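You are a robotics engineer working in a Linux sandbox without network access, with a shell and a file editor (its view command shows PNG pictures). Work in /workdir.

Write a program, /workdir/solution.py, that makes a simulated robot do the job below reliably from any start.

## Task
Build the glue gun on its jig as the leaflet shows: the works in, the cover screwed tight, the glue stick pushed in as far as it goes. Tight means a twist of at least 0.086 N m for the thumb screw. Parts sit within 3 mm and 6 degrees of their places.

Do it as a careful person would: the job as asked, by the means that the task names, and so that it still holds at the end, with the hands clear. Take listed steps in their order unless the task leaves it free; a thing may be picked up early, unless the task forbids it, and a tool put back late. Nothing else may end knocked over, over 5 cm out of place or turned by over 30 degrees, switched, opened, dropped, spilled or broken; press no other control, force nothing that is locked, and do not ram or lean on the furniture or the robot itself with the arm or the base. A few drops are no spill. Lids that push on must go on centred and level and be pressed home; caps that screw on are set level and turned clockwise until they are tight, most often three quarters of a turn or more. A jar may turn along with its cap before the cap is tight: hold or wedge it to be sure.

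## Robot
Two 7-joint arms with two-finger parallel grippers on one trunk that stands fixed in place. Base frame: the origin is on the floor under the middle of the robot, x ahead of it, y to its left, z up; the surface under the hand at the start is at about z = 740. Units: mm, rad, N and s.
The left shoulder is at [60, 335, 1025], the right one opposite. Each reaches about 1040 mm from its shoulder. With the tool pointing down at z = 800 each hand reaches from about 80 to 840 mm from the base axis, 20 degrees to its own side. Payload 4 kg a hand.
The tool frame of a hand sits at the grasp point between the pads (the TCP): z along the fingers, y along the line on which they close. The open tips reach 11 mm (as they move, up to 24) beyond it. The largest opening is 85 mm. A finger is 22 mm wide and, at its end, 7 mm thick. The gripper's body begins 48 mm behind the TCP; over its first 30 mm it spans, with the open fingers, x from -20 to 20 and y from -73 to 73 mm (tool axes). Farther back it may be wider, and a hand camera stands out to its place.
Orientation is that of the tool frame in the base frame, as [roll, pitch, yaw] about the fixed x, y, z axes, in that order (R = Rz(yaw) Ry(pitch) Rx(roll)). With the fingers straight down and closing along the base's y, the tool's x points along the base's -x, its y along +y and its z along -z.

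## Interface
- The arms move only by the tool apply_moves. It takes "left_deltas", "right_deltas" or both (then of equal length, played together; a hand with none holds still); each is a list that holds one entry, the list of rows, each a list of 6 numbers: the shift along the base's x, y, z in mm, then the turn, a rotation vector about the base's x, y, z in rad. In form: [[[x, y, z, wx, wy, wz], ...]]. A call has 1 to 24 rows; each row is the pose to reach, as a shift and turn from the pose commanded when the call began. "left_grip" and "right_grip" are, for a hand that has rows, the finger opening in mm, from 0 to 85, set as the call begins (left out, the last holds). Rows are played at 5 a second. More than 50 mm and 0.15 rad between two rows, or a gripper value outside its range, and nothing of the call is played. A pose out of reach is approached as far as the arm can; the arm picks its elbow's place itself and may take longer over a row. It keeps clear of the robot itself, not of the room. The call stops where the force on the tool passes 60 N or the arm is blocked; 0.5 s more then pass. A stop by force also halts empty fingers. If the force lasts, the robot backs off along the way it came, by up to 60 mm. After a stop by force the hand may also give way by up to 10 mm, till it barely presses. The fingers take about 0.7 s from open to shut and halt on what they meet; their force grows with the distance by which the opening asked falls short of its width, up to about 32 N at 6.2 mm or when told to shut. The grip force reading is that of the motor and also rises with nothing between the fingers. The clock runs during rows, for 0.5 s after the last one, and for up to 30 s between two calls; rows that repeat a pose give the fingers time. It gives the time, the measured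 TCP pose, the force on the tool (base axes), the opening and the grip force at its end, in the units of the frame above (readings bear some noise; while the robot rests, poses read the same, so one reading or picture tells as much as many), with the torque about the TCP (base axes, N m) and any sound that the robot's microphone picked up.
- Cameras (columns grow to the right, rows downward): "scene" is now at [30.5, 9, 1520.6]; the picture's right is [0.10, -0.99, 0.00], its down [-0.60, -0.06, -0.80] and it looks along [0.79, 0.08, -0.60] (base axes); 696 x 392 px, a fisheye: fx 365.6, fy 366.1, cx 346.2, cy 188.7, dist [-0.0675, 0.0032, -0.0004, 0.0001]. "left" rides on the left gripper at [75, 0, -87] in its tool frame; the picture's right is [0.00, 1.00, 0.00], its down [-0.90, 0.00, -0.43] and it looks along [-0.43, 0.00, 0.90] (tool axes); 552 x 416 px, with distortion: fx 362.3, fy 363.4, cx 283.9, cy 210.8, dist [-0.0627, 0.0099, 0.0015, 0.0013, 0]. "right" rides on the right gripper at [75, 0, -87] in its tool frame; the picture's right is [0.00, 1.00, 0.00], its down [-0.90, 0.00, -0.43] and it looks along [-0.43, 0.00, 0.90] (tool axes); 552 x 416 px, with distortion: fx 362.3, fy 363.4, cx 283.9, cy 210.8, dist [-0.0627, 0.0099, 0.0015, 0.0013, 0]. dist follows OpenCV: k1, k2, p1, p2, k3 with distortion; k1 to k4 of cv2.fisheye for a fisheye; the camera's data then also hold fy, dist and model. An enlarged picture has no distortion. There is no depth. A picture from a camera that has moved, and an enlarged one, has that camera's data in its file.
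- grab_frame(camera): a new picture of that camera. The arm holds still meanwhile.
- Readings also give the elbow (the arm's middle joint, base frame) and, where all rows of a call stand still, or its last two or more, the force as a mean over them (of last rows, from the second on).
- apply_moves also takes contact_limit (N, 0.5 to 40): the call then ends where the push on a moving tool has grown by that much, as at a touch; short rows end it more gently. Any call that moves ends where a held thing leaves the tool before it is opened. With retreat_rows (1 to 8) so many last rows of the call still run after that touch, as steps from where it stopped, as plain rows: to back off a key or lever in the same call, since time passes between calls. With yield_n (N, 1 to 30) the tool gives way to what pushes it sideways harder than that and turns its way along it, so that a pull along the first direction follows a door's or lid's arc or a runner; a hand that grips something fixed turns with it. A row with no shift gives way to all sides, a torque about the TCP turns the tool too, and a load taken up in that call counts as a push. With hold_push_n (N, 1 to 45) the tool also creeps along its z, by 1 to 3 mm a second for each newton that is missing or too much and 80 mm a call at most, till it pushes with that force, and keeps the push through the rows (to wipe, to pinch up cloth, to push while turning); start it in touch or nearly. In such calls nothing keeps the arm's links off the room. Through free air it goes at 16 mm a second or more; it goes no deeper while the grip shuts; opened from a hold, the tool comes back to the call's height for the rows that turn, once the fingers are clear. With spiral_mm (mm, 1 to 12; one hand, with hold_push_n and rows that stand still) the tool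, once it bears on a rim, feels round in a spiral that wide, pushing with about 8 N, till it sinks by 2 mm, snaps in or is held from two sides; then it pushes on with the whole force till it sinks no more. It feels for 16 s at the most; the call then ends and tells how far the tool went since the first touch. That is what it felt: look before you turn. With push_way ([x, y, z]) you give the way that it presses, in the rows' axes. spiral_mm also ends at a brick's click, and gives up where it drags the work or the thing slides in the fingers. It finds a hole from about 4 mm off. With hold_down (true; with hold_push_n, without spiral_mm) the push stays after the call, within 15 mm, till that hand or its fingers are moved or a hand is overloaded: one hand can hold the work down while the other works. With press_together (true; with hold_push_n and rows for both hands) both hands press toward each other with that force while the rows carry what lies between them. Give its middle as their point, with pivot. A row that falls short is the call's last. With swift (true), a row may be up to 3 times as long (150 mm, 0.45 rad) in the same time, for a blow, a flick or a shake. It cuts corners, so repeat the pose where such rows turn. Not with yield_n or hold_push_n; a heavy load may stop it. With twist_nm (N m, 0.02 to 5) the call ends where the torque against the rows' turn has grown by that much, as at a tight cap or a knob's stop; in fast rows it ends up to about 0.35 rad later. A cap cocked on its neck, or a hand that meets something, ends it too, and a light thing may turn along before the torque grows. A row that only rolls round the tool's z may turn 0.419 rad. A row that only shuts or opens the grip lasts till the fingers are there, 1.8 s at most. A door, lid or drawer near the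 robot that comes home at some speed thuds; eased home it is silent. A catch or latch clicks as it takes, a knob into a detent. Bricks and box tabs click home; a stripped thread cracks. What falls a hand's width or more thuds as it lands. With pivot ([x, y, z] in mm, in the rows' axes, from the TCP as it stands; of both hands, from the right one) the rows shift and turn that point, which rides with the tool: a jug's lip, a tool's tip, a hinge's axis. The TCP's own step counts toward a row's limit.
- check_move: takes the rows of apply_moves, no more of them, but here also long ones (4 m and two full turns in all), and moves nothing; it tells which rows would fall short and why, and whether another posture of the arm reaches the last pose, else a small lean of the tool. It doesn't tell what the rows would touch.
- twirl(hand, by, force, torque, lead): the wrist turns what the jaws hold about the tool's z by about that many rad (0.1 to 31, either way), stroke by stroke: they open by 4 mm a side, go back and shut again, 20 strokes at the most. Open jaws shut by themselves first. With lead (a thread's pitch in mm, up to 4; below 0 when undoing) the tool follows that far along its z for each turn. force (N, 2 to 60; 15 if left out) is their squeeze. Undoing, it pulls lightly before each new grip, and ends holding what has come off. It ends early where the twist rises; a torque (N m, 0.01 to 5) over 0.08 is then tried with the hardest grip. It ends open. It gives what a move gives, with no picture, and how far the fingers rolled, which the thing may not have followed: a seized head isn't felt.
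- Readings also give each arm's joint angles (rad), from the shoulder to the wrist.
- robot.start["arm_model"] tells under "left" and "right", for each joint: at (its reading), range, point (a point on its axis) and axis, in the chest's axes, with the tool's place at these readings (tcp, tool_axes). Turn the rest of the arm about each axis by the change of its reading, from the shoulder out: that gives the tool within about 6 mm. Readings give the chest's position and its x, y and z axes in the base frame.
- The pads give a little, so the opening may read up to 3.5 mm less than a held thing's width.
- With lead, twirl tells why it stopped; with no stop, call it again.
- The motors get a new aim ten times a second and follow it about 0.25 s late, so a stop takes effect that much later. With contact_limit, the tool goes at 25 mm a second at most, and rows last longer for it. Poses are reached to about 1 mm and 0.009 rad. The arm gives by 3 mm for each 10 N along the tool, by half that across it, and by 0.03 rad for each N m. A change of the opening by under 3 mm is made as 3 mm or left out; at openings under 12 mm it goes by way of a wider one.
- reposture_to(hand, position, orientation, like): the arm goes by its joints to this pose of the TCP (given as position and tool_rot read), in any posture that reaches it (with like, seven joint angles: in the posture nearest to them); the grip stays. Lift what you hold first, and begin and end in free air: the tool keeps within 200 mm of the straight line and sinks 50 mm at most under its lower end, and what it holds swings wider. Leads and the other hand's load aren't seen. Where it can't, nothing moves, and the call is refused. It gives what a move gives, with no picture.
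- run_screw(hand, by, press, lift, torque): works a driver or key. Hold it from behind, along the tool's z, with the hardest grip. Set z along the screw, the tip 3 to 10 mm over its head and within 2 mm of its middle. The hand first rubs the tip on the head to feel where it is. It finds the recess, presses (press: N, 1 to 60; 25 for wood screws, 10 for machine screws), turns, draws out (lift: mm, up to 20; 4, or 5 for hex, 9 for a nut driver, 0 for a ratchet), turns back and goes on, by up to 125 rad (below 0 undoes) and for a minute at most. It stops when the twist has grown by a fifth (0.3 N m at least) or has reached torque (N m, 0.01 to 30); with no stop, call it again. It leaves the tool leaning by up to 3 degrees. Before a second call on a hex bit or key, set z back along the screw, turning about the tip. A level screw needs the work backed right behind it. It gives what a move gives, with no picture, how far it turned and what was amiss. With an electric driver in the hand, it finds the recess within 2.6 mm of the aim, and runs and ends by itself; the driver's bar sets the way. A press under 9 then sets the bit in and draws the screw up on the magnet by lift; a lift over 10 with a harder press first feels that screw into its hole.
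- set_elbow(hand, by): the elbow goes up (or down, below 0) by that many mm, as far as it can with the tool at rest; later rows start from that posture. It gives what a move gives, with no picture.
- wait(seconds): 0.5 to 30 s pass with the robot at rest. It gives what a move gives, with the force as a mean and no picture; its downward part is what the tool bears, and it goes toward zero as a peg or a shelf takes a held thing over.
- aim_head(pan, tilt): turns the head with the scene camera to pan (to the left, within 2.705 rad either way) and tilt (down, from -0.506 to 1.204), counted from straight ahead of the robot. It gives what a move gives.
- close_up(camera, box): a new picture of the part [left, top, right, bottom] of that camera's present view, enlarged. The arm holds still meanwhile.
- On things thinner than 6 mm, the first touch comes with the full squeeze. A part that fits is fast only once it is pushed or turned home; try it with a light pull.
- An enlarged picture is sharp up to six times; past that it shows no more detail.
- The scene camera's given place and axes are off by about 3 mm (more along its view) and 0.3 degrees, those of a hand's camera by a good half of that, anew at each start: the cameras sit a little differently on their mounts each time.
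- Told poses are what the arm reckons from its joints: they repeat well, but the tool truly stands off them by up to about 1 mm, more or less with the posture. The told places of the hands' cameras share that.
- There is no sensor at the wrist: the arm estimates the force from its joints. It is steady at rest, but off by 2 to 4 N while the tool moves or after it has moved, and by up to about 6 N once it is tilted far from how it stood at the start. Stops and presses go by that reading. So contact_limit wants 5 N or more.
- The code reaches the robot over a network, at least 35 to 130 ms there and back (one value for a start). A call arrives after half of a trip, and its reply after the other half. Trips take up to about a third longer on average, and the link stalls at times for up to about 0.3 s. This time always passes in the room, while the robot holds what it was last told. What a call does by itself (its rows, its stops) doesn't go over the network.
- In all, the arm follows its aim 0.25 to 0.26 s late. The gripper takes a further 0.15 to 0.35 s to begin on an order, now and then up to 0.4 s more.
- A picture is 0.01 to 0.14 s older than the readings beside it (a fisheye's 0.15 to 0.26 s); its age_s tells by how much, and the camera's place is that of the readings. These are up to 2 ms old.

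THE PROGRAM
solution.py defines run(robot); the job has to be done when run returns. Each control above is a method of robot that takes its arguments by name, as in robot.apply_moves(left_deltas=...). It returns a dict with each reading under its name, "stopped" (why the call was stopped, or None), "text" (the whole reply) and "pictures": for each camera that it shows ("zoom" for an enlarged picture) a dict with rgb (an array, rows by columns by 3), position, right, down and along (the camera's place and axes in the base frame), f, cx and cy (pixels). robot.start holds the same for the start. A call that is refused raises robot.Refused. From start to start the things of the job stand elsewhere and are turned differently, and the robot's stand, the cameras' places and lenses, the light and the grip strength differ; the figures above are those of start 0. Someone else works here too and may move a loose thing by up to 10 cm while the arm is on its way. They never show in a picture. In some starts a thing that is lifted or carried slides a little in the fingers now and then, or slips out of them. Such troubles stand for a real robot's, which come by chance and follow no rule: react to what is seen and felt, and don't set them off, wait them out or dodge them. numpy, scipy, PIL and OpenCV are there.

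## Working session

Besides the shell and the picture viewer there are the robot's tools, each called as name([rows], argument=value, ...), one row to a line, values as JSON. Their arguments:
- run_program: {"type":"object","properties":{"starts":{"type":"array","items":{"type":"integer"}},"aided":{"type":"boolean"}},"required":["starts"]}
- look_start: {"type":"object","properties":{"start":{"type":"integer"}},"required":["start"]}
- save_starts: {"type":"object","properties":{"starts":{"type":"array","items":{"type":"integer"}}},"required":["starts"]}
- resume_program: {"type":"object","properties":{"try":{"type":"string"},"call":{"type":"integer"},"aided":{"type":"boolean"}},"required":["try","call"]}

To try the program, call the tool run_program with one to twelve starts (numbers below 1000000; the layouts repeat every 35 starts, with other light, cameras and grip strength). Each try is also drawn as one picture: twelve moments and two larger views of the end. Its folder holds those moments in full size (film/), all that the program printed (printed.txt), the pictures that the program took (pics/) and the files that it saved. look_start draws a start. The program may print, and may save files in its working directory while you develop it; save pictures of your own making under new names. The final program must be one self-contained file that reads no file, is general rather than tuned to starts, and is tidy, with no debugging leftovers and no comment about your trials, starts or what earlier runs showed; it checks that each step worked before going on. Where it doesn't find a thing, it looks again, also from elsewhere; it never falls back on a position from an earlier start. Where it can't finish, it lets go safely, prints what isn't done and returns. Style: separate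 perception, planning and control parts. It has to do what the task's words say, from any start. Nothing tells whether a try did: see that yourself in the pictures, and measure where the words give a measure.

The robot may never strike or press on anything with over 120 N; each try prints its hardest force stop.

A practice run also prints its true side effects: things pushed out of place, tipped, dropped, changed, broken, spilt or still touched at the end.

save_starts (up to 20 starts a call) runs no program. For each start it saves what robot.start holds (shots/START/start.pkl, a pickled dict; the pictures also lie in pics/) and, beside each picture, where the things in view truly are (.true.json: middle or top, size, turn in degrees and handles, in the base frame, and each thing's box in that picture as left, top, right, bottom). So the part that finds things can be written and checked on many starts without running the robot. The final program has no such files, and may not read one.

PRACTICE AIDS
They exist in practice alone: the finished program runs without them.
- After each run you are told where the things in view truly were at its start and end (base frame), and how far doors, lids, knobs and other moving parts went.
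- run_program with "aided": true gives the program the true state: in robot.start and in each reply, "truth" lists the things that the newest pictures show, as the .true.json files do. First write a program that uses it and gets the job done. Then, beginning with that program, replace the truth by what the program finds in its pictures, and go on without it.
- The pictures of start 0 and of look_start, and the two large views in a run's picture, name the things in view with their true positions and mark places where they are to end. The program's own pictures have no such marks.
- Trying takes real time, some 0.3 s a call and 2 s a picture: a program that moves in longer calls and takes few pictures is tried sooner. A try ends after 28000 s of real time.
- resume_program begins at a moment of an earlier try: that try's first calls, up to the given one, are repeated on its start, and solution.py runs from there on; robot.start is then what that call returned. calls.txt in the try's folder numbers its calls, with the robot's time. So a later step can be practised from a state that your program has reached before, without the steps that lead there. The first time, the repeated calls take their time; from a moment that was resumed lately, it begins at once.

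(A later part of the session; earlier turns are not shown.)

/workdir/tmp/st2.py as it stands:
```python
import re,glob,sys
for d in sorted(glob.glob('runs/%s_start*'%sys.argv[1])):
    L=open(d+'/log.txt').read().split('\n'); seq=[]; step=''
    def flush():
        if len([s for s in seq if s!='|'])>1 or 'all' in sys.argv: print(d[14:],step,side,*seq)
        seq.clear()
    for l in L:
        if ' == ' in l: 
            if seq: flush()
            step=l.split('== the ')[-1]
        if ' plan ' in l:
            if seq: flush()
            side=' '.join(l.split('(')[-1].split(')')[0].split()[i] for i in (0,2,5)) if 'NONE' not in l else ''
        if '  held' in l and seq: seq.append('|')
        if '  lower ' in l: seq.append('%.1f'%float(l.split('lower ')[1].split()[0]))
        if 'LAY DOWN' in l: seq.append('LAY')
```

run_program(starts=[10,12,9,16,17,18,20,21,22,37,49,54])

```text
start 10: the program ran to its end; ended at 1499 s after 737 calls; force stops 0; side effects: none; picture: runs/042_start10/film.png
truly, at the start (base frame, mm): heater middle [754.0, 194.0, 758.0], turned -144.0 degrees; red stick sleeve middle [768.0, 361.0, 749.0], turned 166.0 degrees; white feed carriage middle [767.0, 279.0, 758.0], turned 172.0 degrees; black stick guide middle [646.0, 192.0, 758.0], turned 20.0 degrees; glue gun trigger middle [594.0, 192.0, 756.0], turned -4.0 degrees; power switch middle [627.0, 394.0, 754.0], turned 116.0 degrees; pilot light module middle [702.0, 315.0, 761.0], turned -159.0 degrees; battery cell middle [623.0, 261.0, 757.0], turned -90.0 degrees; charging module middle [625.0, 309.0, 757.0], turned 167.0 degrees; glue gun cover middle [666.0, -228.0, 755.0], turned -90.0 degrees; long glue stick middle [799.0, -225.0, 763.0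], turned -90.0 degrees; thumb screw middle [702.0, -118.0, 748.0], turned -24.0 degrees; thumb screw middle [593.0, -195.0, 761.0], turned -90.0 degrees; thumb screw middle [503.0, -237.0, 748.0], turned 62.0 degrees; right gun parts board middle [688.0, -225.0, 752.0], turned -90.0 degrees; glue gun housing middle [673.0, 23.0, 765.0], turned -90.0 degrees
truly, at the end (base frame, mm): heater middle [740.0, 101.0, 767.0], turned -89.0 degrees; red stick sleeve middle [740.0, 51.0, 767.0], turned -89.0 degrees; white feed carriage middle [740.0, 20.0, 767.0], turned 91.0 degrees; black stick guide middle [740.0, -30.0, 767.0], turned 90.0 degrees; glue gun trigger middle [687.0, 22.0, 765.0], turned -90.0 degrees; power switch middle [717.0, -24.0, 771.0], turned -89.0 degrees; pilot light module middle [720.0, 0.0, 770.0], turned -89.0 degrees; battery cell middle [667.0, -27.0, 766.0], turned 101.0 degrees; charging module middle [619.0, -36.0, 766.0], turned -79.0 degrees; glue gun cover middle [673.0, 23.0, 774.0], turned -89.0 degrees; long glue stick middle [740.0, -9.0, 767.0], turned 89.0 degrees; thumb screw middle [754.0, -4.0, 779.0], turned 80.0 degrees; thumb screw middle [599.0, -40.0, 779.0], turned -146.0 degrees; thumb screw middle [718.0, 50.0, 779.0], turned 153.0 degrees; denim shorts middle [647.0, 614.0, 773.0], its own corners (two of the hem, then the upper outer ends) [[637.0, 569.0, 741.0], [767.0, 577.0, 741.0], [765.0, 682.0, 746.0], [617.0, 707.0, 742.0]], the middle of its top edge [723.0, 634.0, 741.0], 18% lying open
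t 1499 calls 737 real 2311 cpu 172 MB 373

start 12: the program ran to its end; ended at 2035 s after 1034 calls; force stops 0; side effects: none; picture: runs/042_start12/film.png
truly, at the start (base frame, mm): heater middle [748.0, 262.0, 758.0], turned -110.0 degrees; red stick sleeve middle [646.0, 299.0, 758.0], turned 129.0 degrees; white feed carriage middle [742.0, 183.0, 758.0], turned 166.0 degrees; black stick guide middle [684.0, 160.0, 751.0], turned 12.0 degrees; glue gun trigger middle [601.0, 186.0, 756.0], turned -64.0 degrees; power switch middle [699.0, 370.0, 746.0], turned 173.0 degrees; pilot light module middle [816.0, 262.0, 745.0], turned 85.0 degrees; battery cell middle [522.0, 217.0, 749.0], turned 171.0 degrees; charging module middle [637.0, 353.0, 745.0], turned 27.0 degrees; glue gun cover middle [676.0, -232.0, 755.0], turned -91.0 degrees; long glue stick middle [809.0, -230.0, 763.0], turned -91.0 degrees; thumb screw middle [748.0, -93.0, 748.0], turned -88.0 degrees; thumb screw middle [623.0, -108.0, 748.0], turned 27.0 degrees; thumb screw middle [517.0, -266.0, 748.0], turned 4.0 degrees; right gun parts board middle [698.0, -228.0, 752.0], turned -91.0 degrees; glue gun housing middle [673.0, 23.0, 765.0], turned -90.0 degrees
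truly, at the end (base frame, mm): heater middle [739.0, 101.0, 767.0], turned -89.0 degrees; red stick sleeve middle [740.0, 51.0, 767.0], turned -89.0 degrees; white feed carriage middle [741.0, 20.0, 767.0], turned 90.0 degrees; black stick guide middle [741.0, -30.0, 767.0], turned 90.0 degrees; glue gun trigger middle [688.0, 21.0, 765.0], turned -87.0 degrees; power switch middle [717.0, -23.0, 771.0], turned 91.0 degrees; pilot light module middle [720.0, 0.0, 770.0], turned 91.0 degrees; battery cell middle [667.0, -27.0, 766.0], turned 101.0 degrees; charging module middle [619.0, -36.0, 766.0], turned 102.0 degrees; glue gun cover middle [674.0, 23.0, 774.0], turned -89.0 degrees; long glue stick middle [741.0, -9.0, 766.0], turned -90.0 degrees; thumb screw middle [754.0, -4.0, 779.0], turned -96.0 degrees; thumb screw middle [599.0, -40.0, 779.0], turned 152.0 degrees; thumb screw middle [718.0, 50.0, 779.0], turned 35.0 degrees; denim shorts middle [647.0, 614.0, 773.0], its own corners (two of the hem, then the upper outer ends) [[637.0, 569.0, 741.0], [767.0, 577.0, 741.0], [765.0, 682.0, 746.0], [617.0, 707.0, 742.0]], the middle of its top edge [723.0, 634.0, 741.0], 18% lying open
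t 2034 calls 1034 real 3189 cpu 226 MB 412

start 9: the program ran to its end; ended at 1898 s after 937 calls; force stops 0; side effects: none; picture: runs/042_start9/film.png
truly, at the start (base frame, mm): heater middle [715.0, 143.0, 758.0], turned 106.0 degrees; white feed carriage middle [701.0, 82.0, 758.0], turned 65.0 degrees; black stick guide middle [629.0, 174.0, 758.0], turned -78.0 degrees; glue gun trigger middle [561.0, 87.0, 756.0], turned 10.0 degrees; battery cell middle [485.0, 103.0, 749.0], turned -54.0 degrees; charging module middle [533.0, 258.0, 745.0], turned -4.0 degrees; glue gun cover middle [616.0, -328.0, 755.0], turned -90.0 degrees; long glue stick middle [749.0, -325.0, 763.0], turned -90.0 degrees; thumb screw middle [561.0, -209.0, 748.0], turned 67.0 degrees; thumb screw middle [696.0, -214.0, 748.0], turned -152.0 degrees; thumb screw middle [483.0, -375.0, 748.0], turned 28.0 degrees; right gun parts board middle [638.0, -325.0, 752.0], turned -90.0 degrees; glue gun housing middle [623.0, -77.0, 765.0], turned -90.0 degrees; glue gun jig middle [628.0, -70.0, 750.0], turned -90.0 degrees; denim shorts middle [597.0, 514.0, 773.0], its own corners (two of the hem, then the upper outer ends) [[587.0, 468.0, 741.0], [717.0, 477.0, 741.0], [715.0, 582.0, 746.0], [567.0, 607.0, 742.0]], the middle of its top edge [673.0, 534.0, 741.0], 18% lying open
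truly, at the end (base frame, mm): heater middle [689.0, 1.0, 767.0], turned -89.0 degrees; black stick guide middle [690.0, -130.0, 767.0], turned -89.0 degrees; glue gun trigger middle [637.0, -78.0, 765.0], turned -90.0 degrees; power switch middle [667.0, -124.0, 771.0], turned 91.0 degrees; pilot light module middle [670.0, -100.0, 770.0], turned -179.0 degrees; charging module middle [569.0, -136.0, 766.0], turned -78.0 degrees; glue gun cover middle [623.0, -77.0, 774.0], turned -89.0 degrees; long glue stick middle [690.0, -109.0, 767.0], turned -90.0 degrees; thumb screw middle [704.0, -104.0, 779.0], turned 122.0 degrees; thumb screw middle [668.0, -50.0, 779.0], turned 121.0 degrees; denim shorts middle [597.0, 514.0, 773.0], its own corners (two of the hem, then the upper outer ends) [[587.0, 468.0, 741.0], [717.0, 477.0, 741.0], [715.0, 582.0, 746.0], [567.0, 607.0, 742.0]], the middle of its top edge [673.0, 534.0, 741.0], 18% lying open; right gun parts board middle [638.0, -326.0, 752.0], turned -90.0 degrees; left gun parts board middle [628.0, 160.0, 748.0], turned -90.0 degrees
t 1898 calls 937 real 2710 cpu 294 MB 434

start 16: the program ran to its end; ended at 1470 s after 740 calls; force stops 0; side effects: none; picture: runs/042_start16/film.png
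truly, at the start (base frame, mm): heater middle [753.0, 132.0, 758.0], turned -90.0 degrees; red stick sleeve middle [817.0, 136.0, 749.0], turned 103.0 degrees; white feed carriage middle [717.0, 174.0, 758.0], turned 131.0 degrees; black stick guide middle [715.0, 117.0, 758.0], turned -57.0 degrees; glue gun trigger middle [592.0, 89.0, 756.0], turned 28.0 degrees; power switch middle [721.0, 223.0, 762.0], turned 80.0 degrees; pilot light module middle [747.0, 236.0, 761.0], turned 95.0 degrees; battery cell middle [514.0, 114.0, 749.0], turned -38.0 degrees; charging module middle [584.0, 222.0, 757.0], turned 138.0 degrees; glue gun cover middle [676.0, -329.0, 755.0], turned -91.0 degrees; long glue stick middle [809.0, -327.0, 763.0], turned -91.0 degrees; thumb screw middle [602.0, -210.0, 748.0], turned 106.0 degrees; thumb screw middle [604.0, -295.0, 761.0], turned -91.0 degrees; thumb screw middle [603.0, -340.0, 761.0], turned -91.0 degrees; left gun parts board middle [678.0, 160.0, 748.0], turned -90.0 degrees; glue gun jig middle [678.0, -70.0, 750.0], turned -90.0 degrees
truly, at the end (base frame, mm): heater middle [739.0, 1.0, 767.0], turned -89.0 degrees; red stick sleeve middle [740.0, -49.0, 767.0], turned 91.0 degrees; white feed carriage middle [740.0, -80.0, 767.0], turned 91.0 degrees; black stick guide middle [741.0, -130.0, 767.0], turned -90.0 degrees; glue gun trigger middle [687.0, -77.0, 765.0], turned -92.0 degrees; power switch middle [717.0, -123.0, 771.0], turned 90.0 degrees; pilot light module middle [719.0, -100.0, 770.0], turned 91.0 degrees; battery cell middle [667.0, -127.0, 766.0], turned 101.0 degrees; charging module middle [619.0, -136.0, 766.0], turned 101.0 degrees; glue gun cover middle [673.0, -76.0, 774.0], turned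 -89.0 degrees; thumb screw middle [754.0, -104.0, 779.0], turned 99.0 degrees; thumb screw middle [718.0, -50.0, 779.0], turned -55.0 degrees; denim shorts middle [647.0, 514.0, 773.0], its own corners (two of the hem, then the upper outer ends) [[637.0, 469.0, 741.0], [767.0, 477.0, 741.0], [765.0, 582.0, 746.0], [617.0, 607.0, 742.0]], the middle of its top edge [723.0, 534.0, 741.0], 18% lying open; right gun parts board middle [698.0, -326.0, 752.0], turned -91.0 degrees
t 1470 calls 740 real 2371 cpu 210 MB 354

start 17: the program ran to its end; ended at 1592 s after 787 calls; force stops 0; side effects: none; picture: runs/042_start17/film.png
truly, at the start (base frame, mm): heater middle [739.0, 137.0, 758.0], turned 160.0 degrees; red stick sleeve middle [497.0, 251.0, 749.0], turned -90.0 degrees; white feed carriage middle [642.0, 173.0, 758.0], turned -173.0 degrees; black stick guide middle [664.0, 117.0, 750.0], turned -169.0 degrees; glue gun trigger middle [568.0, 148.0, 756.0], turned 137.0 degrees; power switch middle [756.0, 298.0, 746.0], turned 127.0 degrees; pilot light module middle [606.0, 315.0, 745.0], turned 24.0 degrees; battery cell middle [573.0, 211.0, 757.0], turned -90.0 degrees; charging module middle [671.0, 243.0, 757.0], turned 155.0 degrees; glue gun cover middle [616.0, -278.0, 755.0], turned -90.0 degrees; long glue stick middle [750.0, -275.0, 763.0], turned -90.0 degrees; thumb screw middle [543.0, -200.0, 761.0], turned -90.0 degrees; thumb screw middle [558.0, -160.0, 748.0], turned -165.0 degrees; thumb screw middle [458.0, -385.0, 748.0], turned -153.0 degrees; glue gun housing middle [623.0, -27.0, 765.0], turned -90.0 degrees; right gun parts board middle [638.0, -275.0, 752.0], turned -90.0 degrees
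truly, at the end (base frame, mm): heater middle [690.0, 51.0, 767.0], turned -90.0 degrees; red stick sleeve middle [690.0, 1.0, 767.0], turned 91.0 degrees; white feed carriage middle [690.0, -30.0, 767.0], turned 90.0 degrees; black stick guide middle [690.0, -81.0, 767.0], turned -89.0 degrees; glue gun trigger middle [637.0, -28.0, 765.0], turned -90.0 degrees; power switch middle [667.0, -74.0, 771.0], turned 91.0 degrees; pilot light module middle [669.0, -50.0, 770.0], turned -180.0 degrees; battery cell middle [617.0, -76.0, 766.0], turned 101.0 degrees; charging module middle [569.0, -86.0, 766.0], turned -79.0 degrees; glue gun cover middle [624.0, -26.0, 774.0], turned -90.0 degrees; long glue stick middle [690.0, -59.0, 767.0], turned 89.0 degrees; thumb screw middle [549.0, -90.0, 779.0], turned 155.0 degrees; thumb screw middle [704.0, -54.0, 779.0], turned 98.0 degrees; thumb screw middle [668.0, -1.0, 779.0], turned 96.0 degrees; denim shorts middle [597.0, 564.0, 773.0], its own corners (two of the hem, then the upper outer ends) [[587.0, 518.0, 741.0], [717.0, 527.0, 741.0], [715.0, 632.0, 746.0], [567.0, 657.0, 742.0]], the middle of its top edge [673.0, 584.0, 741.0], 18% lying open; right gun parts board middle [638.0, -275.0, 752.0], turned -90.0 degrees
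t 1591 calls 787 real 2388 cpu 198 MB 368

start 18: the program ran to its end; ended at 1400 s after 758 calls; force stops 0; side effects: none; picture: runs/042_start18/film.png
truly, at the start (base frame, mm): heater middle [707.0, 182.0, 758.0], turned -86.0 degrees; red stick sleeve middle [668.0, 262.0, 758.0], turned 85.0 degrees; white feed carriage middle [631.0, 221.0, 758.0], turned -30.0 degrees; black stick guide middle [656.0, 152.0, 758.0], turned -86.0 degrees; glue gun trigger middle [552.0, 159.0, 756.0], turned 128.0 degrees; power switch middle [769.0, 199.0, 746.0], turned 92.0 degrees; pilot light module middle [610.0, 282.0, 761.0], turned 89.0 degrees; battery cell middle [466.0, 154.0, 749.0], turned -59.0 degrees; charging module middle [523.0, 268.0, 757.0], turned 89.0 degrees; glue gun cover middle [616.0, -278.0, 755.0], turned -90.0 degrees; long glue stick middle [749.0, -275.0, 763.0], turned -90.0 degrees; thumb screw middle [543.0, -200.0, 761.0], turned -90.0 degrees; thumb screw middle [598.0, -149.0, 748.0], turned 29.0 degrees; thumb screw middle [472.0, -318.0, 748.0], turned 109.0 degrees; left gun parts board middle [630.0, 205.0, 748.0], turned -86.0 degrees; glue gun jig middle [628.0, -20.0, 750.0], turned -90.0 degrees
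truly, at the end (base frame, mm): heater middle [690.0, 50.0, 767.0], turned -90.0 degrees; red stick sleeve middle [690.0, 1.0, 767.0], turned 90.0 degrees; white feed carriage middle [690.0, -31.0, 767.0], turned 91.0 degrees; black stick guide middle [690.0, -80.0, 767.0], turned -90.0 degrees; glue gun trigger middle [637.0, -28.0, 765.0], turned -90.0 degrees; power switch middle [666.0, -74.0, 771.0], turned 90.0 degrees; pilot light module middle [669.0, -51.0, 770.0], turned 90.0 degrees; battery cell middle [617.0, -77.0, 766.0], turned -79.0 degrees; charging module middle [569.0, -86.0, 766.0], turned -79.0 degrees; glue gun cover middle [624.0, -27.0, 774.0], turned -90.0 degrees; thumb screw middle [703.0, -55.0, 779.0], turned 100.0 degrees; thumb screw middle [668.0, -1.0, 779.0], turned 114.0 degrees; denim shorts middle [597.0, 564.0, 773.0], its own corners (two of the hem, then the upper outer ends) [[587.0, 518.0, 741.0], [717.0, 527.0, 741.0], [715.0, 632.0, 746.0], [567.0, 657.0, 742.0]], the middle of its top edge [673.0, 584.0, 741.0], 18% lying open; right gun parts board middle [638.0, -275.0, 752.0], turned -90.0 degrees; left gun parts board middle [630.0, 205.0, 748.0], turned -86.0 degrees; yellow backdrop cloth middle [632.0, -657.0, 767.0], its own corners [[569.0, -553.0, 741.0], [634.0, -613.0, 741.0], [693.0, -711.0, 769.0], [672.0, -604.0, 757.0]], 18% lying open
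t 1400 calls 758 real 2321 cpu 229 MB 433

start 20: the program ran to its end; ended at 1308 s after 676 calls; force stops 0; side effects: none; picture: runs/042_start20/film.png
truly, at the start (base frame, mm): heater middle [742.0, 132.0, 758.0], turned 157.0 degrees; red stick sleeve middle [667.0, 285.0, 758.0], turned 34.0 degrees; white feed carriage middle [660.0, 194.0, 758.0], turned 38.0 degrees; black stick guide middle [653.0, 137.0, 758.0], turned -28.0 degrees; glue gun trigger middle [532.0, 149.0, 756.0], turned -145.0 degrees; power switch middle [614.0, 272.0, 762.0], turned -88.0 degrees; pilot light module middle [708.0, 248.0, 761.0], turned -134.0 degrees; battery cell middle [573.0, 211.0, 757.0], turned -90.0 degrees; charging module middle [547.0, 310.0, 750.0], turned 85.0 degrees; glue gun cover middle [597.0, -275.0, 755.0], turned -90.0 degrees; long glue stick middle [729.0, -271.0, 763.0], turned -90.0 degrees; thumb screw middle [524.0, -197.0, 761.0], turned -90.0 degrees; thumb screw middle [524.0, -242.0, 761.0], turned -90.0 degrees; thumb screw middle [494.0, -263.0, 750.0], turned 101.0 degrees; right gun parts board middle [619.0, -272.0, 752.0], turned -90.0 degrees; glue gun housing middle [623.0, -27.0, 765.0], turned -90.0 degrees
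truly, at the end (base frame, mm): heater middle [689.0, 51.0, 767.0], turned -89.0 degrees; red stick sleeve middle [689.0, 2.0, 767.0], turned 91.0 degrees; white feed carriage middle [690.0, -30.0, 767.0], turned -89.0 degrees; black stick guide middle [690.0, -80.0, 767.0], turned -90.0 degrees; glue gun trigger middle [637.0, -28.0, 765.0], turned -90.0 degrees; power switch middle [667.0, -74.0, 771.0], turned 91.0 degrees; pilot light module middle [670.0, -50.0, 770.0], turned -180.0 degrees; battery cell middle [617.0, -77.0, 766.0], turned 101.0 degrees; charging module middle [569.0, -86.0, 766.0], turned -79.0 degrees; glue gun cover middle [623.0, -26.0, 774.0], turned -89.0 degrees; long glue stick middle [690.0, -59.0, 767.0], turned 90.0 degrees; thumb screw middle [704.0, -54.0, 779.0], turned 80.0 degrees; thumb screw middle [668.0, 0.0, 779.0], turned -127.0 degrees; denim shorts middle [597.0, 564.0, 773.0], its own corners (two of the hem, then the upper outer ends) [[587.0, 518.0, 741.0], [717.0, 527.0, 741.0], [715.0, 632.0, 746.0], [567.0, 657.0, 742.0]], the middle of its top edge [673.0, 584.0, 741.0], 18% lying open; right gun parts board middle [618.0, -272.0, 752.0], turned -90.0 degrees; left gun parts board middle [628.0, 210.0, 748.0], turned -90.0 degrees
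t 1307 calls 676 real 2005 cpu 144 MB 370

start 21: the program ran to its end; ended at 1700 s after 861 calls; force stops 0; side effects: none; picture: runs/042_start21/film.png
truly, at the start (base frame, mm): heater middle [753.0, 232.0, 758.0], turned -90.0 degrees; red stick sleeve middle [669.0, 362.0, 749.0], turned 112.0 degrees; white feed carriage middle [682.0, 257.0, 758.0], turned 92.0 degrees; black stick guide middle [720.0, 227.0, 758.0], turned 97.0 degrees; glue gun trigger middle [613.0, 189.0, 756.0], turned 8.0 degrees; power switch middle [720.0, 367.0, 746.0], turned 35.0 degrees; pilot light module middle [643.0, 298.0, 761.0], turned -28.0 degrees; battery cell middle [476.0, 211.0, 749.0], turned -148.0 degrees; charging module middle [761.0, 306.0, 757.0], turned -107.0 degrees; glue gun cover middle [666.0, -228.0, 755.0], turned -90.0 degrees; long glue stick middle [799.0, -225.0, 763.0], turned -90.0 degrees; thumb screw middle [587.0, -107.0, 748.0], turned -78.0 degrees; thumb screw middle [593.0, -195.0, 761.0], turned -90.0 degrees; thumb screw middle [533.0, -247.0, 748.0], turned 43.0 degrees; right gun parts board middle [688.0, -225.0, 752.0], turned -90.0 degrees; left gun parts board middle [678.0, 260.0, 748.0], turned -90.0 degrees
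truly, at the end (base frame, mm): heater middle [740.0, 100.0, 767.0], turned -90.0 degrees; red stick sleeve middle [740.0, 51.0, 767.0], turned -90.0 degrees; white feed carriage middle [740.0, 20.0, 767.0], turned 90.0 degrees; black stick guide middle [740.0, -30.0, 767.0], turned 90.0 degrees; glue gun trigger middle [687.0, 23.0, 765.0], turned -92.0 degrees; power switch middle [716.0, -24.0, 771.0], turned -90.0 degrees; pilot light module middle [719.0, -1.0, 770.0], turned 90.0 degrees; battery cell middle [667.0, -27.0, 766.0], turned -79.0 degrees; charging module middle [618.0, -36.0, 766.0], turned -79.0 degrees; glue gun cover middle [673.0, 23.0, 774.0], turned -90.0 degrees; long glue stick middle [739.0, -9.0, 767.0], turned -92.0 degrees; thumb screw middle [598.0, -40.0, 779.0], turned 146.0 degrees; thumb screw middle [753.0, -5.0, 779.0], turned -66.0 degrees; thumb screw middle [718.0, 49.0, 779.0], turned 121.0 degrees; denim shorts middle [647.0, 614.0, 773.0], its own corners (two of the hem, then the upper outer ends) [[637.0, 569.0, 741.0], [767.0, 577.0, 741.0], [765.0, 682.0, 746.0], [617.0, 707.0, 742.0]], the middle of its top edge [723.0, 634.0, 741.0], 18% lying open
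t 1700 calls 861 real 2649 cpu 207 MB 428

start 22: the program ran to its end; ended at 1790 s after 860 calls; force stops 0; side effects: none; picture: runs/042_start22/film.png
truly, at the start (base frame, mm): heater middle [754.0, 195.0, 758.0], turned -60.0 degrees; red stick sleeve middle [719.0, 272.0, 758.0], turned -117.0 degrees; white feed carriage middle [700.0, 205.0, 758.0], turned -90.0 degrees; black stick guide middle [791.0, 112.0, 749.0], turned 24.0 degrees; glue gun trigger middle [626.0, 160.0, 756.0], turned -90.0 degrees; power switch middle [545.0, 230.0, 749.0], turned 24.0 degrees; pilot light module middle [777.0, 274.0, 761.0], turned -137.0 degrees; battery cell middle [544.0, 190.0, 753.0], turned 58.0 degrees; charging module middle [598.0, 303.0, 745.0], turned 8.0 degrees; glue gun cover middle [669.0, -286.0, 755.0], turned -88.0 degrees; long glue stick middle [802.0, -278.0, 763.0], turned -88.0 degrees; thumb screw middle [593.0, -210.0, 761.0], turned -88.0 degrees; thumb screw middle [594.0, -255.0, 761.0], turned -88.0 degrees; thumb screw middle [529.0, -349.0, 748.0], turned 123.0 degrees; left gun parts board middle [678.0, 210.0, 748.0], turned -90.0 degrees; right gun parts board middle [690.0, -282.0, 752.0], turned -88.0 degrees
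truly, at the end (base frame, mm): heater middle [740.0, 53.0, 767.0], turned -89.0 degrees; red stick sleeve middle [741.0, 4.0, 767.0], turned -89.0 degrees; white feed carriage middle [742.0, -28.0, 767.0], turned -88.0 degrees; black stick guide middle [742.0, -78.0, 767.0], turned 91.0 degrees; glue gun trigger middle [689.0, -27.0, 765.0], turned -88.0 degrees; power switch middle [718.0, -71.0, 771.0], turned 92.0 degrees; pilot light module middle [720.0, -48.0, 770.0], turned -179.0 degrees; battery cell middle [669.0, -76.0, 766.0], turned 102.0 degrees; charging module middle [622.0, -85.0, 766.0], turned -78.0 degrees; glue gun cover middle [675.0, -25.0, 774.0], turned -89.0 degrees; long glue stick middle [742.0, -57.0, 767.0], turned 91.0 degrees; thumb screw middle [601.0, -90.0, 779.0], turned 66.0 degrees; thumb screw middle [756.0, -52.0, 779.0], turned 7.0 degrees; thumb screw middle [719.0, 1.0, 779.0], turned 133.0 degrees; denim shorts middle [647.0, 564.0, 773.0], its own corners (two of the hem, then the upper outer ends) [[637.0, 518.0, 741.0], [767.0, 527.0, 741.0], [765.0, 632.0, 746.0], [617.0, 657.0, 742.0]], the middle of its top edge [723.0, 584.0, 741.0], 18% lying open; right gun parts board middle [690.0, -282.0, 752.0], turned -88.0 degrees
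t 1789 calls 860 real 2803 cpu 177 MB 357

start 37: the program ran to its end; ended at 1368 s after 703 calls; force stops 0; side effects: none; picture: runs/042_start37/film.png
truly, at the start (base frame, mm): heater middle [689.0, 196.0, 758.0], turned -85.0 degrees; red stick sleeve middle [747.0, 296.0, 750.0], turned 99.0 degrees; white feed carriage middle [634.0, 216.0, 758.0], turned -85.0 degrees; black stick guide middle [654.0, 144.0, 758.0], turned 168.0 degrees; glue gun trigger middle [469.0, 25.0, 748.0], turned 106.0 degrees; power switch middle [747.0, 127.0, 754.0], turned 102.0 degrees; pilot light module middle [685.0, 300.0, 761.0], turned -127.0 degrees; battery cell middle [519.0, 187.0, 757.0], turned -96.0 degrees; charging module middle [648.0, 273.0, 757.0], turned -85.0 degrees; glue gun cover middle [616.0, -278.0, 755.0], turned -90.0 degrees; long glue stick middle [749.0, -275.0, 763.0], turned -90.0 degrees; thumb screw middle [543.0, -200.0, 761.0], turned -90.0 degrees; thumb screw middle [709.0, -174.0, 750.0], turned 22.0 degrees; thumb screw middle [501.0, -294.0, 751.0], turned 72.0 degrees; left gun parts board middle [612.0, 219.0, 748.0], turned -85.0 degrees; glue gun jig middle [628.0, -20.0, 750.0], turned -90.0 degrees
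truly, at the end (base frame, mm): heater middle [689.0, 50.0, 767.0], turned -90.0 degrees; red stick sleeve middle [690.0, 1.0, 767.0], turned 89.0 degrees; white feed carriage middle [690.0, -31.0, 767.0], turned 88.0 degrees; black stick guide middle [690.0, -80.0, 767.0], turned 90.0 degrees; glue gun trigger middle [637.0, -28.0, 765.0], turned -89.0 degrees; power switch middle [666.0, -74.0, 771.0], turned 90.0 degrees; pilot light module middle [669.0, -50.0, 770.0], turned -180.0 degrees; battery cell middle [617.0, -77.0, 766.0], turned 101.0 degrees; charging module middle [569.0, -86.0, 766.0], turned 102.0 degrees; glue gun cover middle [623.0, -27.0, 774.0], turned -90.0 degrees; thumb screw middle [704.0, -54.0, 779.0], turned -127.0 degrees; thumb screw middle [668.0, -1.0, 779.0], turned 148.0 degrees; denim shorts middle [597.0, 564.0, 773.0], its own corners (two of the hem, then the upper outer ends) [[587.0, 518.0, 741.0], [717.0, 527.0, 741.0], [715.0, 632.0, 746.0], [567.0, 657.0, 742.0]], the middle of its top edge [673.0, 584.0, 741.0], 18% lying open; left gun parts board middle [612.0, 219.0, 748.0], turned -85.0 degrees; right gun parts board middle [638.0, -275.0, 752.0], turned -90.0 degrees; yellow backdrop cloth middle [632.0, -657.0, 767.0], its own corners [[569.0, -553.0, 741.0], [634.0, -613.0, 741.0], [693.0, -711.0, 769.0], [672.0, -604.0, 757.0]], 18% lying open
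t 1367 calls 703 real 2141 cpu 159 MB 368

start 49: the program ran to its end; ended at 1625 s after 833 calls; force stops 0; side effects: none; picture: runs/042_start49/film.png
truly, at the start (base frame, mm): heater middle [771.0, 230.0, 758.0], turned 114.0 degrees; red stick sleeve middle [697.0, 329.0, 758.0], turned 39.0 degrees; white feed carriage middle [653.0, 196.0, 758.0], turned 70.0 degrees; black stick guide middle [700.0, 205.0, 758.0], turned -90.0 degrees; glue gun trigger middle [520.0, 96.0, 748.0], turned 28.0 degrees; power switch middle [763.0, 318.0, 762.0], turned 154.0 degrees; pilot light module middle [715.0, 295.0, 761.0], turned 48.0 degrees; battery cell middle [540.0, 246.0, 749.0], turned -163.0 degrees; charging module middle [632.0, 338.0, 757.0], turned 116.0 degrees; glue gun cover middle [666.0, -228.0, 755.0], turned -90.0 degrees; long glue stick middle [799.0, -225.0, 763.0], turned -90.0 degrees; thumb screw middle [593.0, -150.0, 761.0], turned -90.0 degrees; thumb screw middle [648.0, -125.0, 750.0], turned 16.0 degrees; thumb screw middle [522.0, -227.0, 748.0], turned -2.0 degrees; right gun parts board middle [688.0, -225.0, 752.0], turned -90.0 degrees; left gun parts board middle [678.0, 260.0, 748.0], turned -90.0 degrees
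truly, at the end (base frame, mm): heater middle [739.0, 101.0, 767.0], turned -89.0 degrees; red stick sleeve middle [740.0, 52.0, 767.0], turned 91.0 degrees; white feed carriage middle [741.0, 20.0, 767.0], turned -89.0 degrees; black stick guide middle [741.0, -30.0, 767.0], turned -89.0 degrees; glue gun trigger middle [687.0, 22.0, 765.0], turned -89.0 degrees; power switch middle [716.0, -23.0, 771.0], turned 91.0 degrees; pilot light module middle [719.0, 0.0, 770.0], turned 91.0 degrees; battery cell middle [667.0, -27.0, 766.0], turned 101.0 degrees; charging module middle [619.0, -36.0, 766.0], turned -79.0 degrees; glue gun cover middle [673.0, 24.0, 774.0], turned -90.0 degrees; long glue stick middle [741.0, -9.0, 767.0], turned -90.0 degrees; thumb screw middle [754.0, -4.0, 779.0], turned -120.0 degrees; thumb screw middle [599.0, -40.0, 779.0], turned -101.0 degrees; thumb screw middle [718.0, 50.0, 779.0], turned 81.0 degrees; denim shorts middle [647.0, 614.0, 773.0], its own corners (two of the hem, then the upper outer ends) [[637.0, 569.0, 741.0], [767.0, 577.0, 741.0], [765.0, 682.0, 746.0], [617.0, 707.0, 742.0]], the middle of its top edge [723.0, 634.0, 741.0], 18% lying open
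t 1624 calls 833 real 2646 cpu 191 MB 367

start 54: the program ran to its end; ended at 1732 s after 810 calls; force stops 0; side effects: none; picture: runs/042_start54/film.png
truly, at the start (base frame, mm): heater middle [783.0, 45.0, 758.0], turned 132.0 degrees; red stick sleeve middle [649.0, 213.0, 749.0], turned 66.0 degrees; white feed carriage middle [716.0, 126.0, 758.0], turned 87.0 degrees; black stick guide middle [689.0, 8.0, 751.0], turned 136.0 degrees; glue gun trigger middle [627.0, 12.0, 749.0], turned 3.0 degrees; power switch middle [787.0, 162.0, 762.0], turned -118.0 degrees; pilot light module middle [684.0, 154.0, 761.0], turned 136.0 degrees; battery cell middle [487.0, 135.0, 749.0], turned 145.0 degrees; charging module middle [571.0, 199.0, 753.0], turned -99.0 degrees; glue gun cover middle [666.0, -378.0, 755.0], turned -90.0 degrees; long glue stick middle [799.0, -375.0, 763.0], turned -90.0 degrees; thumb screw middle [593.0, -300.0, 761.0], turned -90.0 degrees; thumb screw middle [593.0, -345.0, 761.0], turned -90.0 degrees; thumb screw middle [537.0, -394.0, 748.0], turned -160.0 degrees; left gun parts board middle [678.0, 110.0, 748.0], turned -90.0 degrees; right gun parts board middle [688.0, -375.0, 752.0], turned -90.0 degrees
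truly, at the end (base frame, mm): heater middle [740.0, -49.0, 767.0], turned -90.0 degrees; red stick sleeve middle [740.0, -99.0, 767.0], turned 90.0 degrees; white feed carriage middle [740.0, -130.0, 767.0], turned 90.0 degrees; black stick guide middle [740.0, -180.0, 767.0], turned 90.0 degrees; glue gun trigger middle [687.0, -128.0, 765.0], turned -90.0 degrees; power switch middle [716.0, -174.0, 771.0], turned -90.0 degrees; pilot light module middle [719.0, -151.0, 770.0], turned 90.0 degrees; battery cell middle [667.0, -177.0, 766.0], turned -79.0 degrees; charging module middle [619.0, -186.0, 766.0], turned 102.0 degrees; glue gun cover middle [673.0, -127.0, 774.0], turned -90.0 degrees; long glue stick middle [740.0, -159.0, 768.0], turned 89.0 degrees; thumb screw middle [754.0, -154.0, 779.0], turned -114.0 degrees; thumb screw middle [718.0, -101.0, 779.0], turned 80.0 degrees; denim shorts middle [647.0, 464.0, 773.0], its own corners (two of the hem, then the upper outer ends) [[637.0, 419.0, 741.0], [767.0, 427.0, 741.0], [765.0, 532.0, 746.0], [617.0, 557.0, 742.0]], the middle of its top edge [723.0, 484.0, 741.0], 18% lying open; right gun parts board middle [688.0, -375.0, 752.0], turned -90.0 degrees
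t 1732 calls 810 real 2563 cpu 241 MB 364
```

```bash
cd /workdir; for d in runs/042_*; do echo "## $d"; grep -E "NOTFOUND|FAILED|LAY|SHORT|NONE|!|TROUBLE|left the tool|SCOOP|MISSING" $d/log.txt | cut -c1-190; done
```

```text
## runs/042_start10
## runs/042_start12
 413 c248  LAY DOWN 18.00
 415 c249    ! apply_moves stopped in row 7 (left hand): the held thing left the tool; the commanded pose is now the measured one ()
 415 c249   TRAVEL SHORT left [59.4 -5.5 41.2  0.5 -0.1  3.2] goal [455.5  20.  800.6] [ 464.6 -134.5   38.9   44.2] roll -88.92
 426 c255   measure guide NOTFOUND (0.27 0.00 True) at [510.5  -5.6 750.1] moved [0. 0. 0.] up (-0.01 -0.00 -1.00) (n15 n16)
1332 c706  plan screw NONE 5.5s
1332 c706  plan screw NONE 11.0s
1332 c706  SCOOP (right 24.00 15.96)
1364 c714  LAY DOWN 9.30
## runs/042_start16
 419 c219   measure cell NOTFOUND (0.32 0.13 True) at [513.8 114.9 749. ] moved [0. 0. 0.] up (-0.00 -0.00 1.00) (n40 n41)
## runs/042_start17
 472 c248    ! apply_moves stopped in row 9 (left hand): the held thing left the tool; the commanded pose is now the measured one ()
 472 c248   TRAVEL SHORT left [ 77.4 248.3  24.4   0.   -0.1 177.2] goal [568.2 -85.6 824.2] [ 665.4 -117.5   72.8   25.9] roll 9.11
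 472 c248  LAY DOWN 0.00
1035 c517  PICK FAILED ((0.70 34.00) (0.32 0.31)) width 12.80 0.00
## runs/042_start18
 103 c73   measure heater NOTFOUND (0.44 0.39 True) at [707.7 180.1 758. ] moved [0. 0. 0.] up (-0.00 0.00 1.00) (n5 n6)
 318 c195    ! apply_moves stopped in row 7 (left hand): the held thing left the tool; the commanded pose is now the measured one ()
 318 c195   TRAVEL SHORT left [133.1  86.6  41.4  -0.4   0.3 -17.9] goal [441.8  -8.2 800.1] [515.9 -54.4  55.6  43.5] roll -96.31
 318 c195  LAY DOWN 0.00
 327 c201   measure switch NOTFOUND (0.39 0.01 True) at [585.   83.5 758. ] moved [0. 0. 0.] up (0.00 -1.00 -0.01) (n29 n30)
 424 c266    ! apply_moves stopped in row 7 (left hand): the held thing left the tool; the commanded pose is now the measured one ()
 424 c266   TRAVEL SHORT left [ -93.5  139.7   25.    -2.3   -3.5 -179.4] goal [655.4 -25.5 818.9] [ 701.1 -123.    80.    25.1] roll 33.98
 424 c266  LAY DOWN 0.00
## runs/042_start20
## runs/042_start21
  91 c64    ! apply_moves stopped in row 3 (left hand): the held thing left the tool; the commanded pose is now the measured one (heard: thud)
  91 c64   TRAVEL SHORT left [ 83.2 153.   67.4  47.7  45.8  75.3] goal [466.2  16.2 795.4] [ 602.9 -129.9   74.5   22.7] roll -18.28
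  91 c64  LAY DOWN 0.00
 102 c70   measure sleeve NOTFOUND (0.25 0.00 True) at [542.4 153.  754.9] moved [0. 0. 0.] up (-0.60 0.64 -0.49) (n2 n3)
 507 c288    ! apply_moves stopped in row 5 (left hand): the held thing left the tool; the commanded pose is now the measured one ()
 507 c288   TRAVEL SHORT left [-113.1  145.1   20.2    0.9    0.3  -42.6] goal [665.2 -19.3 820. ] [689.2 -41.5  73.3  22. ] roll -96.77
 507 c288  LAY DOWN 13.60
 527 c299  PICK FAILED ((0.52 39.28) (0.34 0.16)) width 72.00 64.80
## runs/042_start22
 540 c270   measure cell NOTFOUND (0.27 0.29 True) at [540.4 187.5 757. ] moved [0. 0. 0.] up (0.00 -0.00 1.00) (n49 n50)
## runs/042_start37
## runs/042_start49
 319 c188   measure trigger NOTFOUND (0.57 0.27 True) at [519.2  97.2 748.2] moved [0. 0. 0.] up (-0.01 0.05 1.00) (n33 n34)
1280 c674  LAY DOWN 15.50
## runs/042_start54
 491 c241  LAY DOWN 6.70
## runs/042_start9
 449 c226  PICK FAILED ((0.16 -12.60) (0.19 0.75)) width 26.70 6.90
 459 c231   measure charging module NOTFOUND (0.38 0.00 True) at [532.2 258.4 745. ] moved [0. 0. 0.] up (0.00 1.00 0.00) (n40 n41)
1277 c650    ! apply_moves stopped in row 4 (right hand): the held thing left the tool; the commanded pose is now the measured one ()
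1277 c650   TRAVEL SHORT right [ 105.8 -183.8   48.9   -3.2   12.8  -60.4] goal [447.5   2.5 801.5] [533.6  97.1  50.4   6.8] roll 50.19
1277 c650  LAY DOWN 0.00
1287 c656   measure screw 3 NOTFOUND (0.43 0.38 True) at [ 547.4 -183.3  760. ] moved [0. 0. 0.] up (-0.98 -0.22 -0.00) (n110 n111)
1331 c697  PICK FAILED ((0.65 19.00) (0.15 0.41)) width 12.70 0.00
1356 c707  PICK FAILED ((0.73 38.48) (0.64 1.13)) width 12.70 0.00
1384 c718  PICK FAILED ((0.64 29.11) (0.79 3.13)) width 12.70 0.00
1412 c729  PICK FAILED ((0.52 11.22) (0.82 3.97)) width 12.70 0.00
1440 c740  PICK FAILED ((0.76 21.50) (1.16 3.24)) width 12.70 0.00
1469 c751  PICK FAILED ((0.73 39.14) (2.70 0.47)) width 12.70 0.00
1498 c762  PICK FAILED ((0.70 23.14) (0.72 0.51)) width 12.70 0.00
1532 c774  PICK FAILED ((0.72 25.44) (0.49 0.04)) width 12.70 0.00
1543 c779  plan screw NONE 6.2s
1543 c779  plan screw NONE 12.3s
1543 c779  SCOOP (right 24.00 5.40)
1574 c786  LAY DOWN 23.90
```

```bash
cd /workdir && python tmp/st2.py 042 | cut -c1-200; grep -h "twist\|alike" runs/042_start{10,12,9}/log.txt | cut -c1-200; grep -H "bear" runs/042_*/log.txt | cut -c1-160
```

```text
10 sleeve left final 35 3.5 3.2 3.1 -0.6
12 guide left final 50 3.5 3.4 3.6 3.6 4.9 3.5 5.4 5.5 3.7 3.3 3.4 3.1 5.5 3.5 3.5 | 3.5 3.5 5.5 5.5 3.2 3.1 5.5 5.3 5.8 5.5 5.7 | 3.6 3.2 5.5 5.6 5.4 3.3 3.4 3.9 3.2 3.3 3.2 4.1 3.6 4.1 3.5 LAY
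12 screw 1 left final 40 3.4 7.5 -1.1
12 screw 2  LAY 1.5
12 screw 2 left final 40 3.9 8.3 4.0 3.5 7.1 -0.8
16 screw 1 right final 5 1.3 1.9 2.0 -2.5
16 screw 2 right final 39 2.0 1.6 1.9 1.8 6.3 5.6 -1.7
17 cover right final 5 1.5 -0.2
17 screw 1 right final 55 2.8 2.9 6.6 -2.6
17 screw 2 left final 39 1.5 6.9 -2.0
17 screw 3 right final 0 2.3 -2.7
18 charging module left final 0 7.3 2.6 2.6
18 cover right final 5 6.4 6.3 3.6 3.6 6.4 6.3 3.4 3.6 3.7 0.2
20 screw 1 right final 5 2.0 -2.7
20 screw 2 right final 4 6.3 7.0 -2.5
20 screw 3 left final 44 1.7 1.5 -1.5
21 screw 2 left final 15 1.7 0.4
22 switch right final 40 4.2 -0.4
22 cover right final 0 3.0 -0.5
22 screw 1 right final 39 1.8 -1.8
22 screw 3 right final 0 1.6 -2.5
37 screw 1 left final 39 1.3 1.8 1.9 1.8 1.8 -2.0
37 screw 3 left final 40 7.7 2.1 -2.2
49 screw 1 left final 39 2.0 2.0 -0.9
49 screw 3 left final 54 5.9 4.6 3.5 2.9 1.9 1.9 1.9 1.8 1.5 | LAY -4.4
54 carriage left final 39 4.6 3.6 -0.7
54 switch left final 24 LAY -0.2
54 cover right final 10 0.2 0.3
54 screw 1 right final 40 2.5 2.5 2.5 -1.8
54 screw 2 right final 4 1.5 2.1 -2.1
9 sleeve left final 10 5.0 -0.4
9 carriage right final 15 4.7 0.6
9 switch left final 15 4.2 -0.4
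9 charging module left final 0 5.4 5.5 5.0 -0.6
9 screw 1 right final 40 2.8 2.7 -1.1
9 screw 2 right final 39 6.8 7.1 2.6 -2.5
9 screw 3  LAY -0.3
9 screw 3 left final 40 5.9 6.2 -2.4
 833 c416   twist left ((-0.02 26.70) (0.15 26.30) (0.06 0.00) (0.06 0.00))
 838 c421   twist left ((0.04 26.80) (0.06 26.80) (0.03 0.10) (-0.05 0.00))
 840 c423   alike 0.99 0.21 0.20 n82
1195 c585   twist left ((0.09 26.10) (0.25 26.40) (0.16 0.10) (0.19 0.10))
1201 c590   twist left ((0.23 26.80) (0.26 26.80) (0.31 0.10) (0.27 0.20))
1204 c592   alike 0.93 0.18 0.14 n95
1366 c676   twist left ((0.10 26.50) (0.03 26.90) (0.05 0.10) (-0.11 0.00))
1372 c681   twist left ((-0.09 26.70) (0.28 27.10) (0.26 0.10) (0.00 0.00))
1374 c683   alike 0.91 0.12 0.12 n105
1249 c660   twist left ((0.08 34.40) (0.03 35.00) (0.01 0.00) (0.08 0.00))
1256 c665   twist left ((0.07 35.40) (0.36 34.80) (0.08 0.00) (-0.01 0.10))
1257 c667   alike -0.88 0.12 0.13 n97
1308 c691   twist left ((0.09 34.40) (0.29 35.40) (0.06 0.00) (0.02 0.20))
1315 c696   twist left ((0.02 35.10) (0.09 34.50) (-0.01 0.10) (-0.01 0.10))
1317 c698   alike 0.99 0.12 0.13 n102
1689 c871   twist left ((-0.05 34.60) (0.21 34.00) (0.02 0.10) (0.01 0.00))
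1696 c876   twist left ((-0.02 34.90) (0.13 34.60) (0.06 0.10) (0.05 0.10))
1698 c878   alike 0.97 0.13 0.13 n114
1898 c971   twist left ((0.08 35.30) (0.20 34.80) (0.08 0.00) (0.11 0.10))
1903 c976   twist left ((0.09 34.50) (0.13 34.70) (0.07 0.10) (0.09 0.00))
1905 c978   alike 0.97 0.11 0.11 n124
 985 c505   twist right ((0.15 27.10) (0.15 27.60) (0.00 0.00) (-0.05 0.10))
 990 c510   twist right ((-0.09 27.50) (0.17 27.80) (0.10 0.20) (0.16 0.10))
 993 c512   alike 0.95 0.13 0.14 n92
1238 c629   twist right ((-0.01 27.90) (-0.10 27.70) (-0.08 0.00) (0.28 0.10))
1243 c634   twist right ((0.30 27.50) (0.36 27.90) (0.33 0.00) (0.25 0.00))
1245 c636   alike 0.98 0.19 0.19 n105
1785 c887   twist left ((0.02 27.40) (-0.10 28.00) (-0.08 0.00) (-0.07 0.00))
1791 c892   twist left ((-0.10 27.30) (0.01 27.60) (-0.10 0.10) (-0.06 0.00))
1793 c894   alike 0.98 0.22 0.21 n137
runs/042_start10/log.txt:1430 c707   bear down left [ 0.   0.  -0.1  0.  -0.1  0. ] F [-10.    2.2  25.4] tilt 12.03
runs/042_start12/log.txt:1957 c1002   bear down left [ 0.  -0.1  0.   0.1 -0.1  0. ] F [-13.2   2.   24.7] tilt 11.92
runs/042_start16/log.txt:1417 c717   bear down left [ 0.1 -0.1 -0.1  0.1 -0.2  0. ] F [-11.    5.6  24.8] tilt 11.80
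runs/042_start17/log.txt:1517 c756   bear down left [ 0.   0.  -0.1  0.  -0.1  0. ] F [-10.3   4.7  24.6] tilt 12.09
runs/042_start18/log.txt:1347 c737   bear down left [ 0.  -0.1 -0.1  0.2 -0.2  0. ] F [-10.6   5.1  25.6] tilt 11.57
runs/042_start20/log.txt:1234 c645   bear down left [ 0.  -0.1 -0.2  0.  -0.1  0. ] F [-9.3  2.4 24.5] tilt 12.09
runs/042_start21/log.txt:1614 c821   bear down left [ 0.   0.   0.   0.  -0.1  0. ] F [-9.7  1.4 24.8] tilt 11.80
runs/042_start22/log.txt:1650 c804   bear down left [ 0.1 -0.1 -0.1  0.1 -0.2 -0.1] F [-10.7   4.   26.3] tilt 11.97
runs/042_start22/log.txt:1713 c828   bear down left [ 0.3 -0.3 -0.1  0.  -0.2  0. ] F [-10.7   4.8  25.4] tilt 12.09
runs/042_start37/log.txt:1287 c669   bear down left [ 0.   0.  -0.1 -0.1 -0.1  0. ] F [-10.8   3.1  25.1] tilt 12.09
runs/042_start49/log.txt:1546 c799   bear down left [ 0.2 -0.1 -0.2  0.1 -0.4 -0. ] F [-8.2  3.3 24.6] tilt 11.87
runs/042_start54/log.txt:1656 c779   bear down left [ 0.5 -0.4 -0.1 -0.3 -0.3 -0.1] F [-9.5  7.  25.1] tilt 24.18
runs/042_start9/log.txt:1843 c916   bear down left [ 0.1 -0.1 -0.1 -0.  -0.1  0. ] F [-9.3  5.7 25.4] tilt 11.69
```

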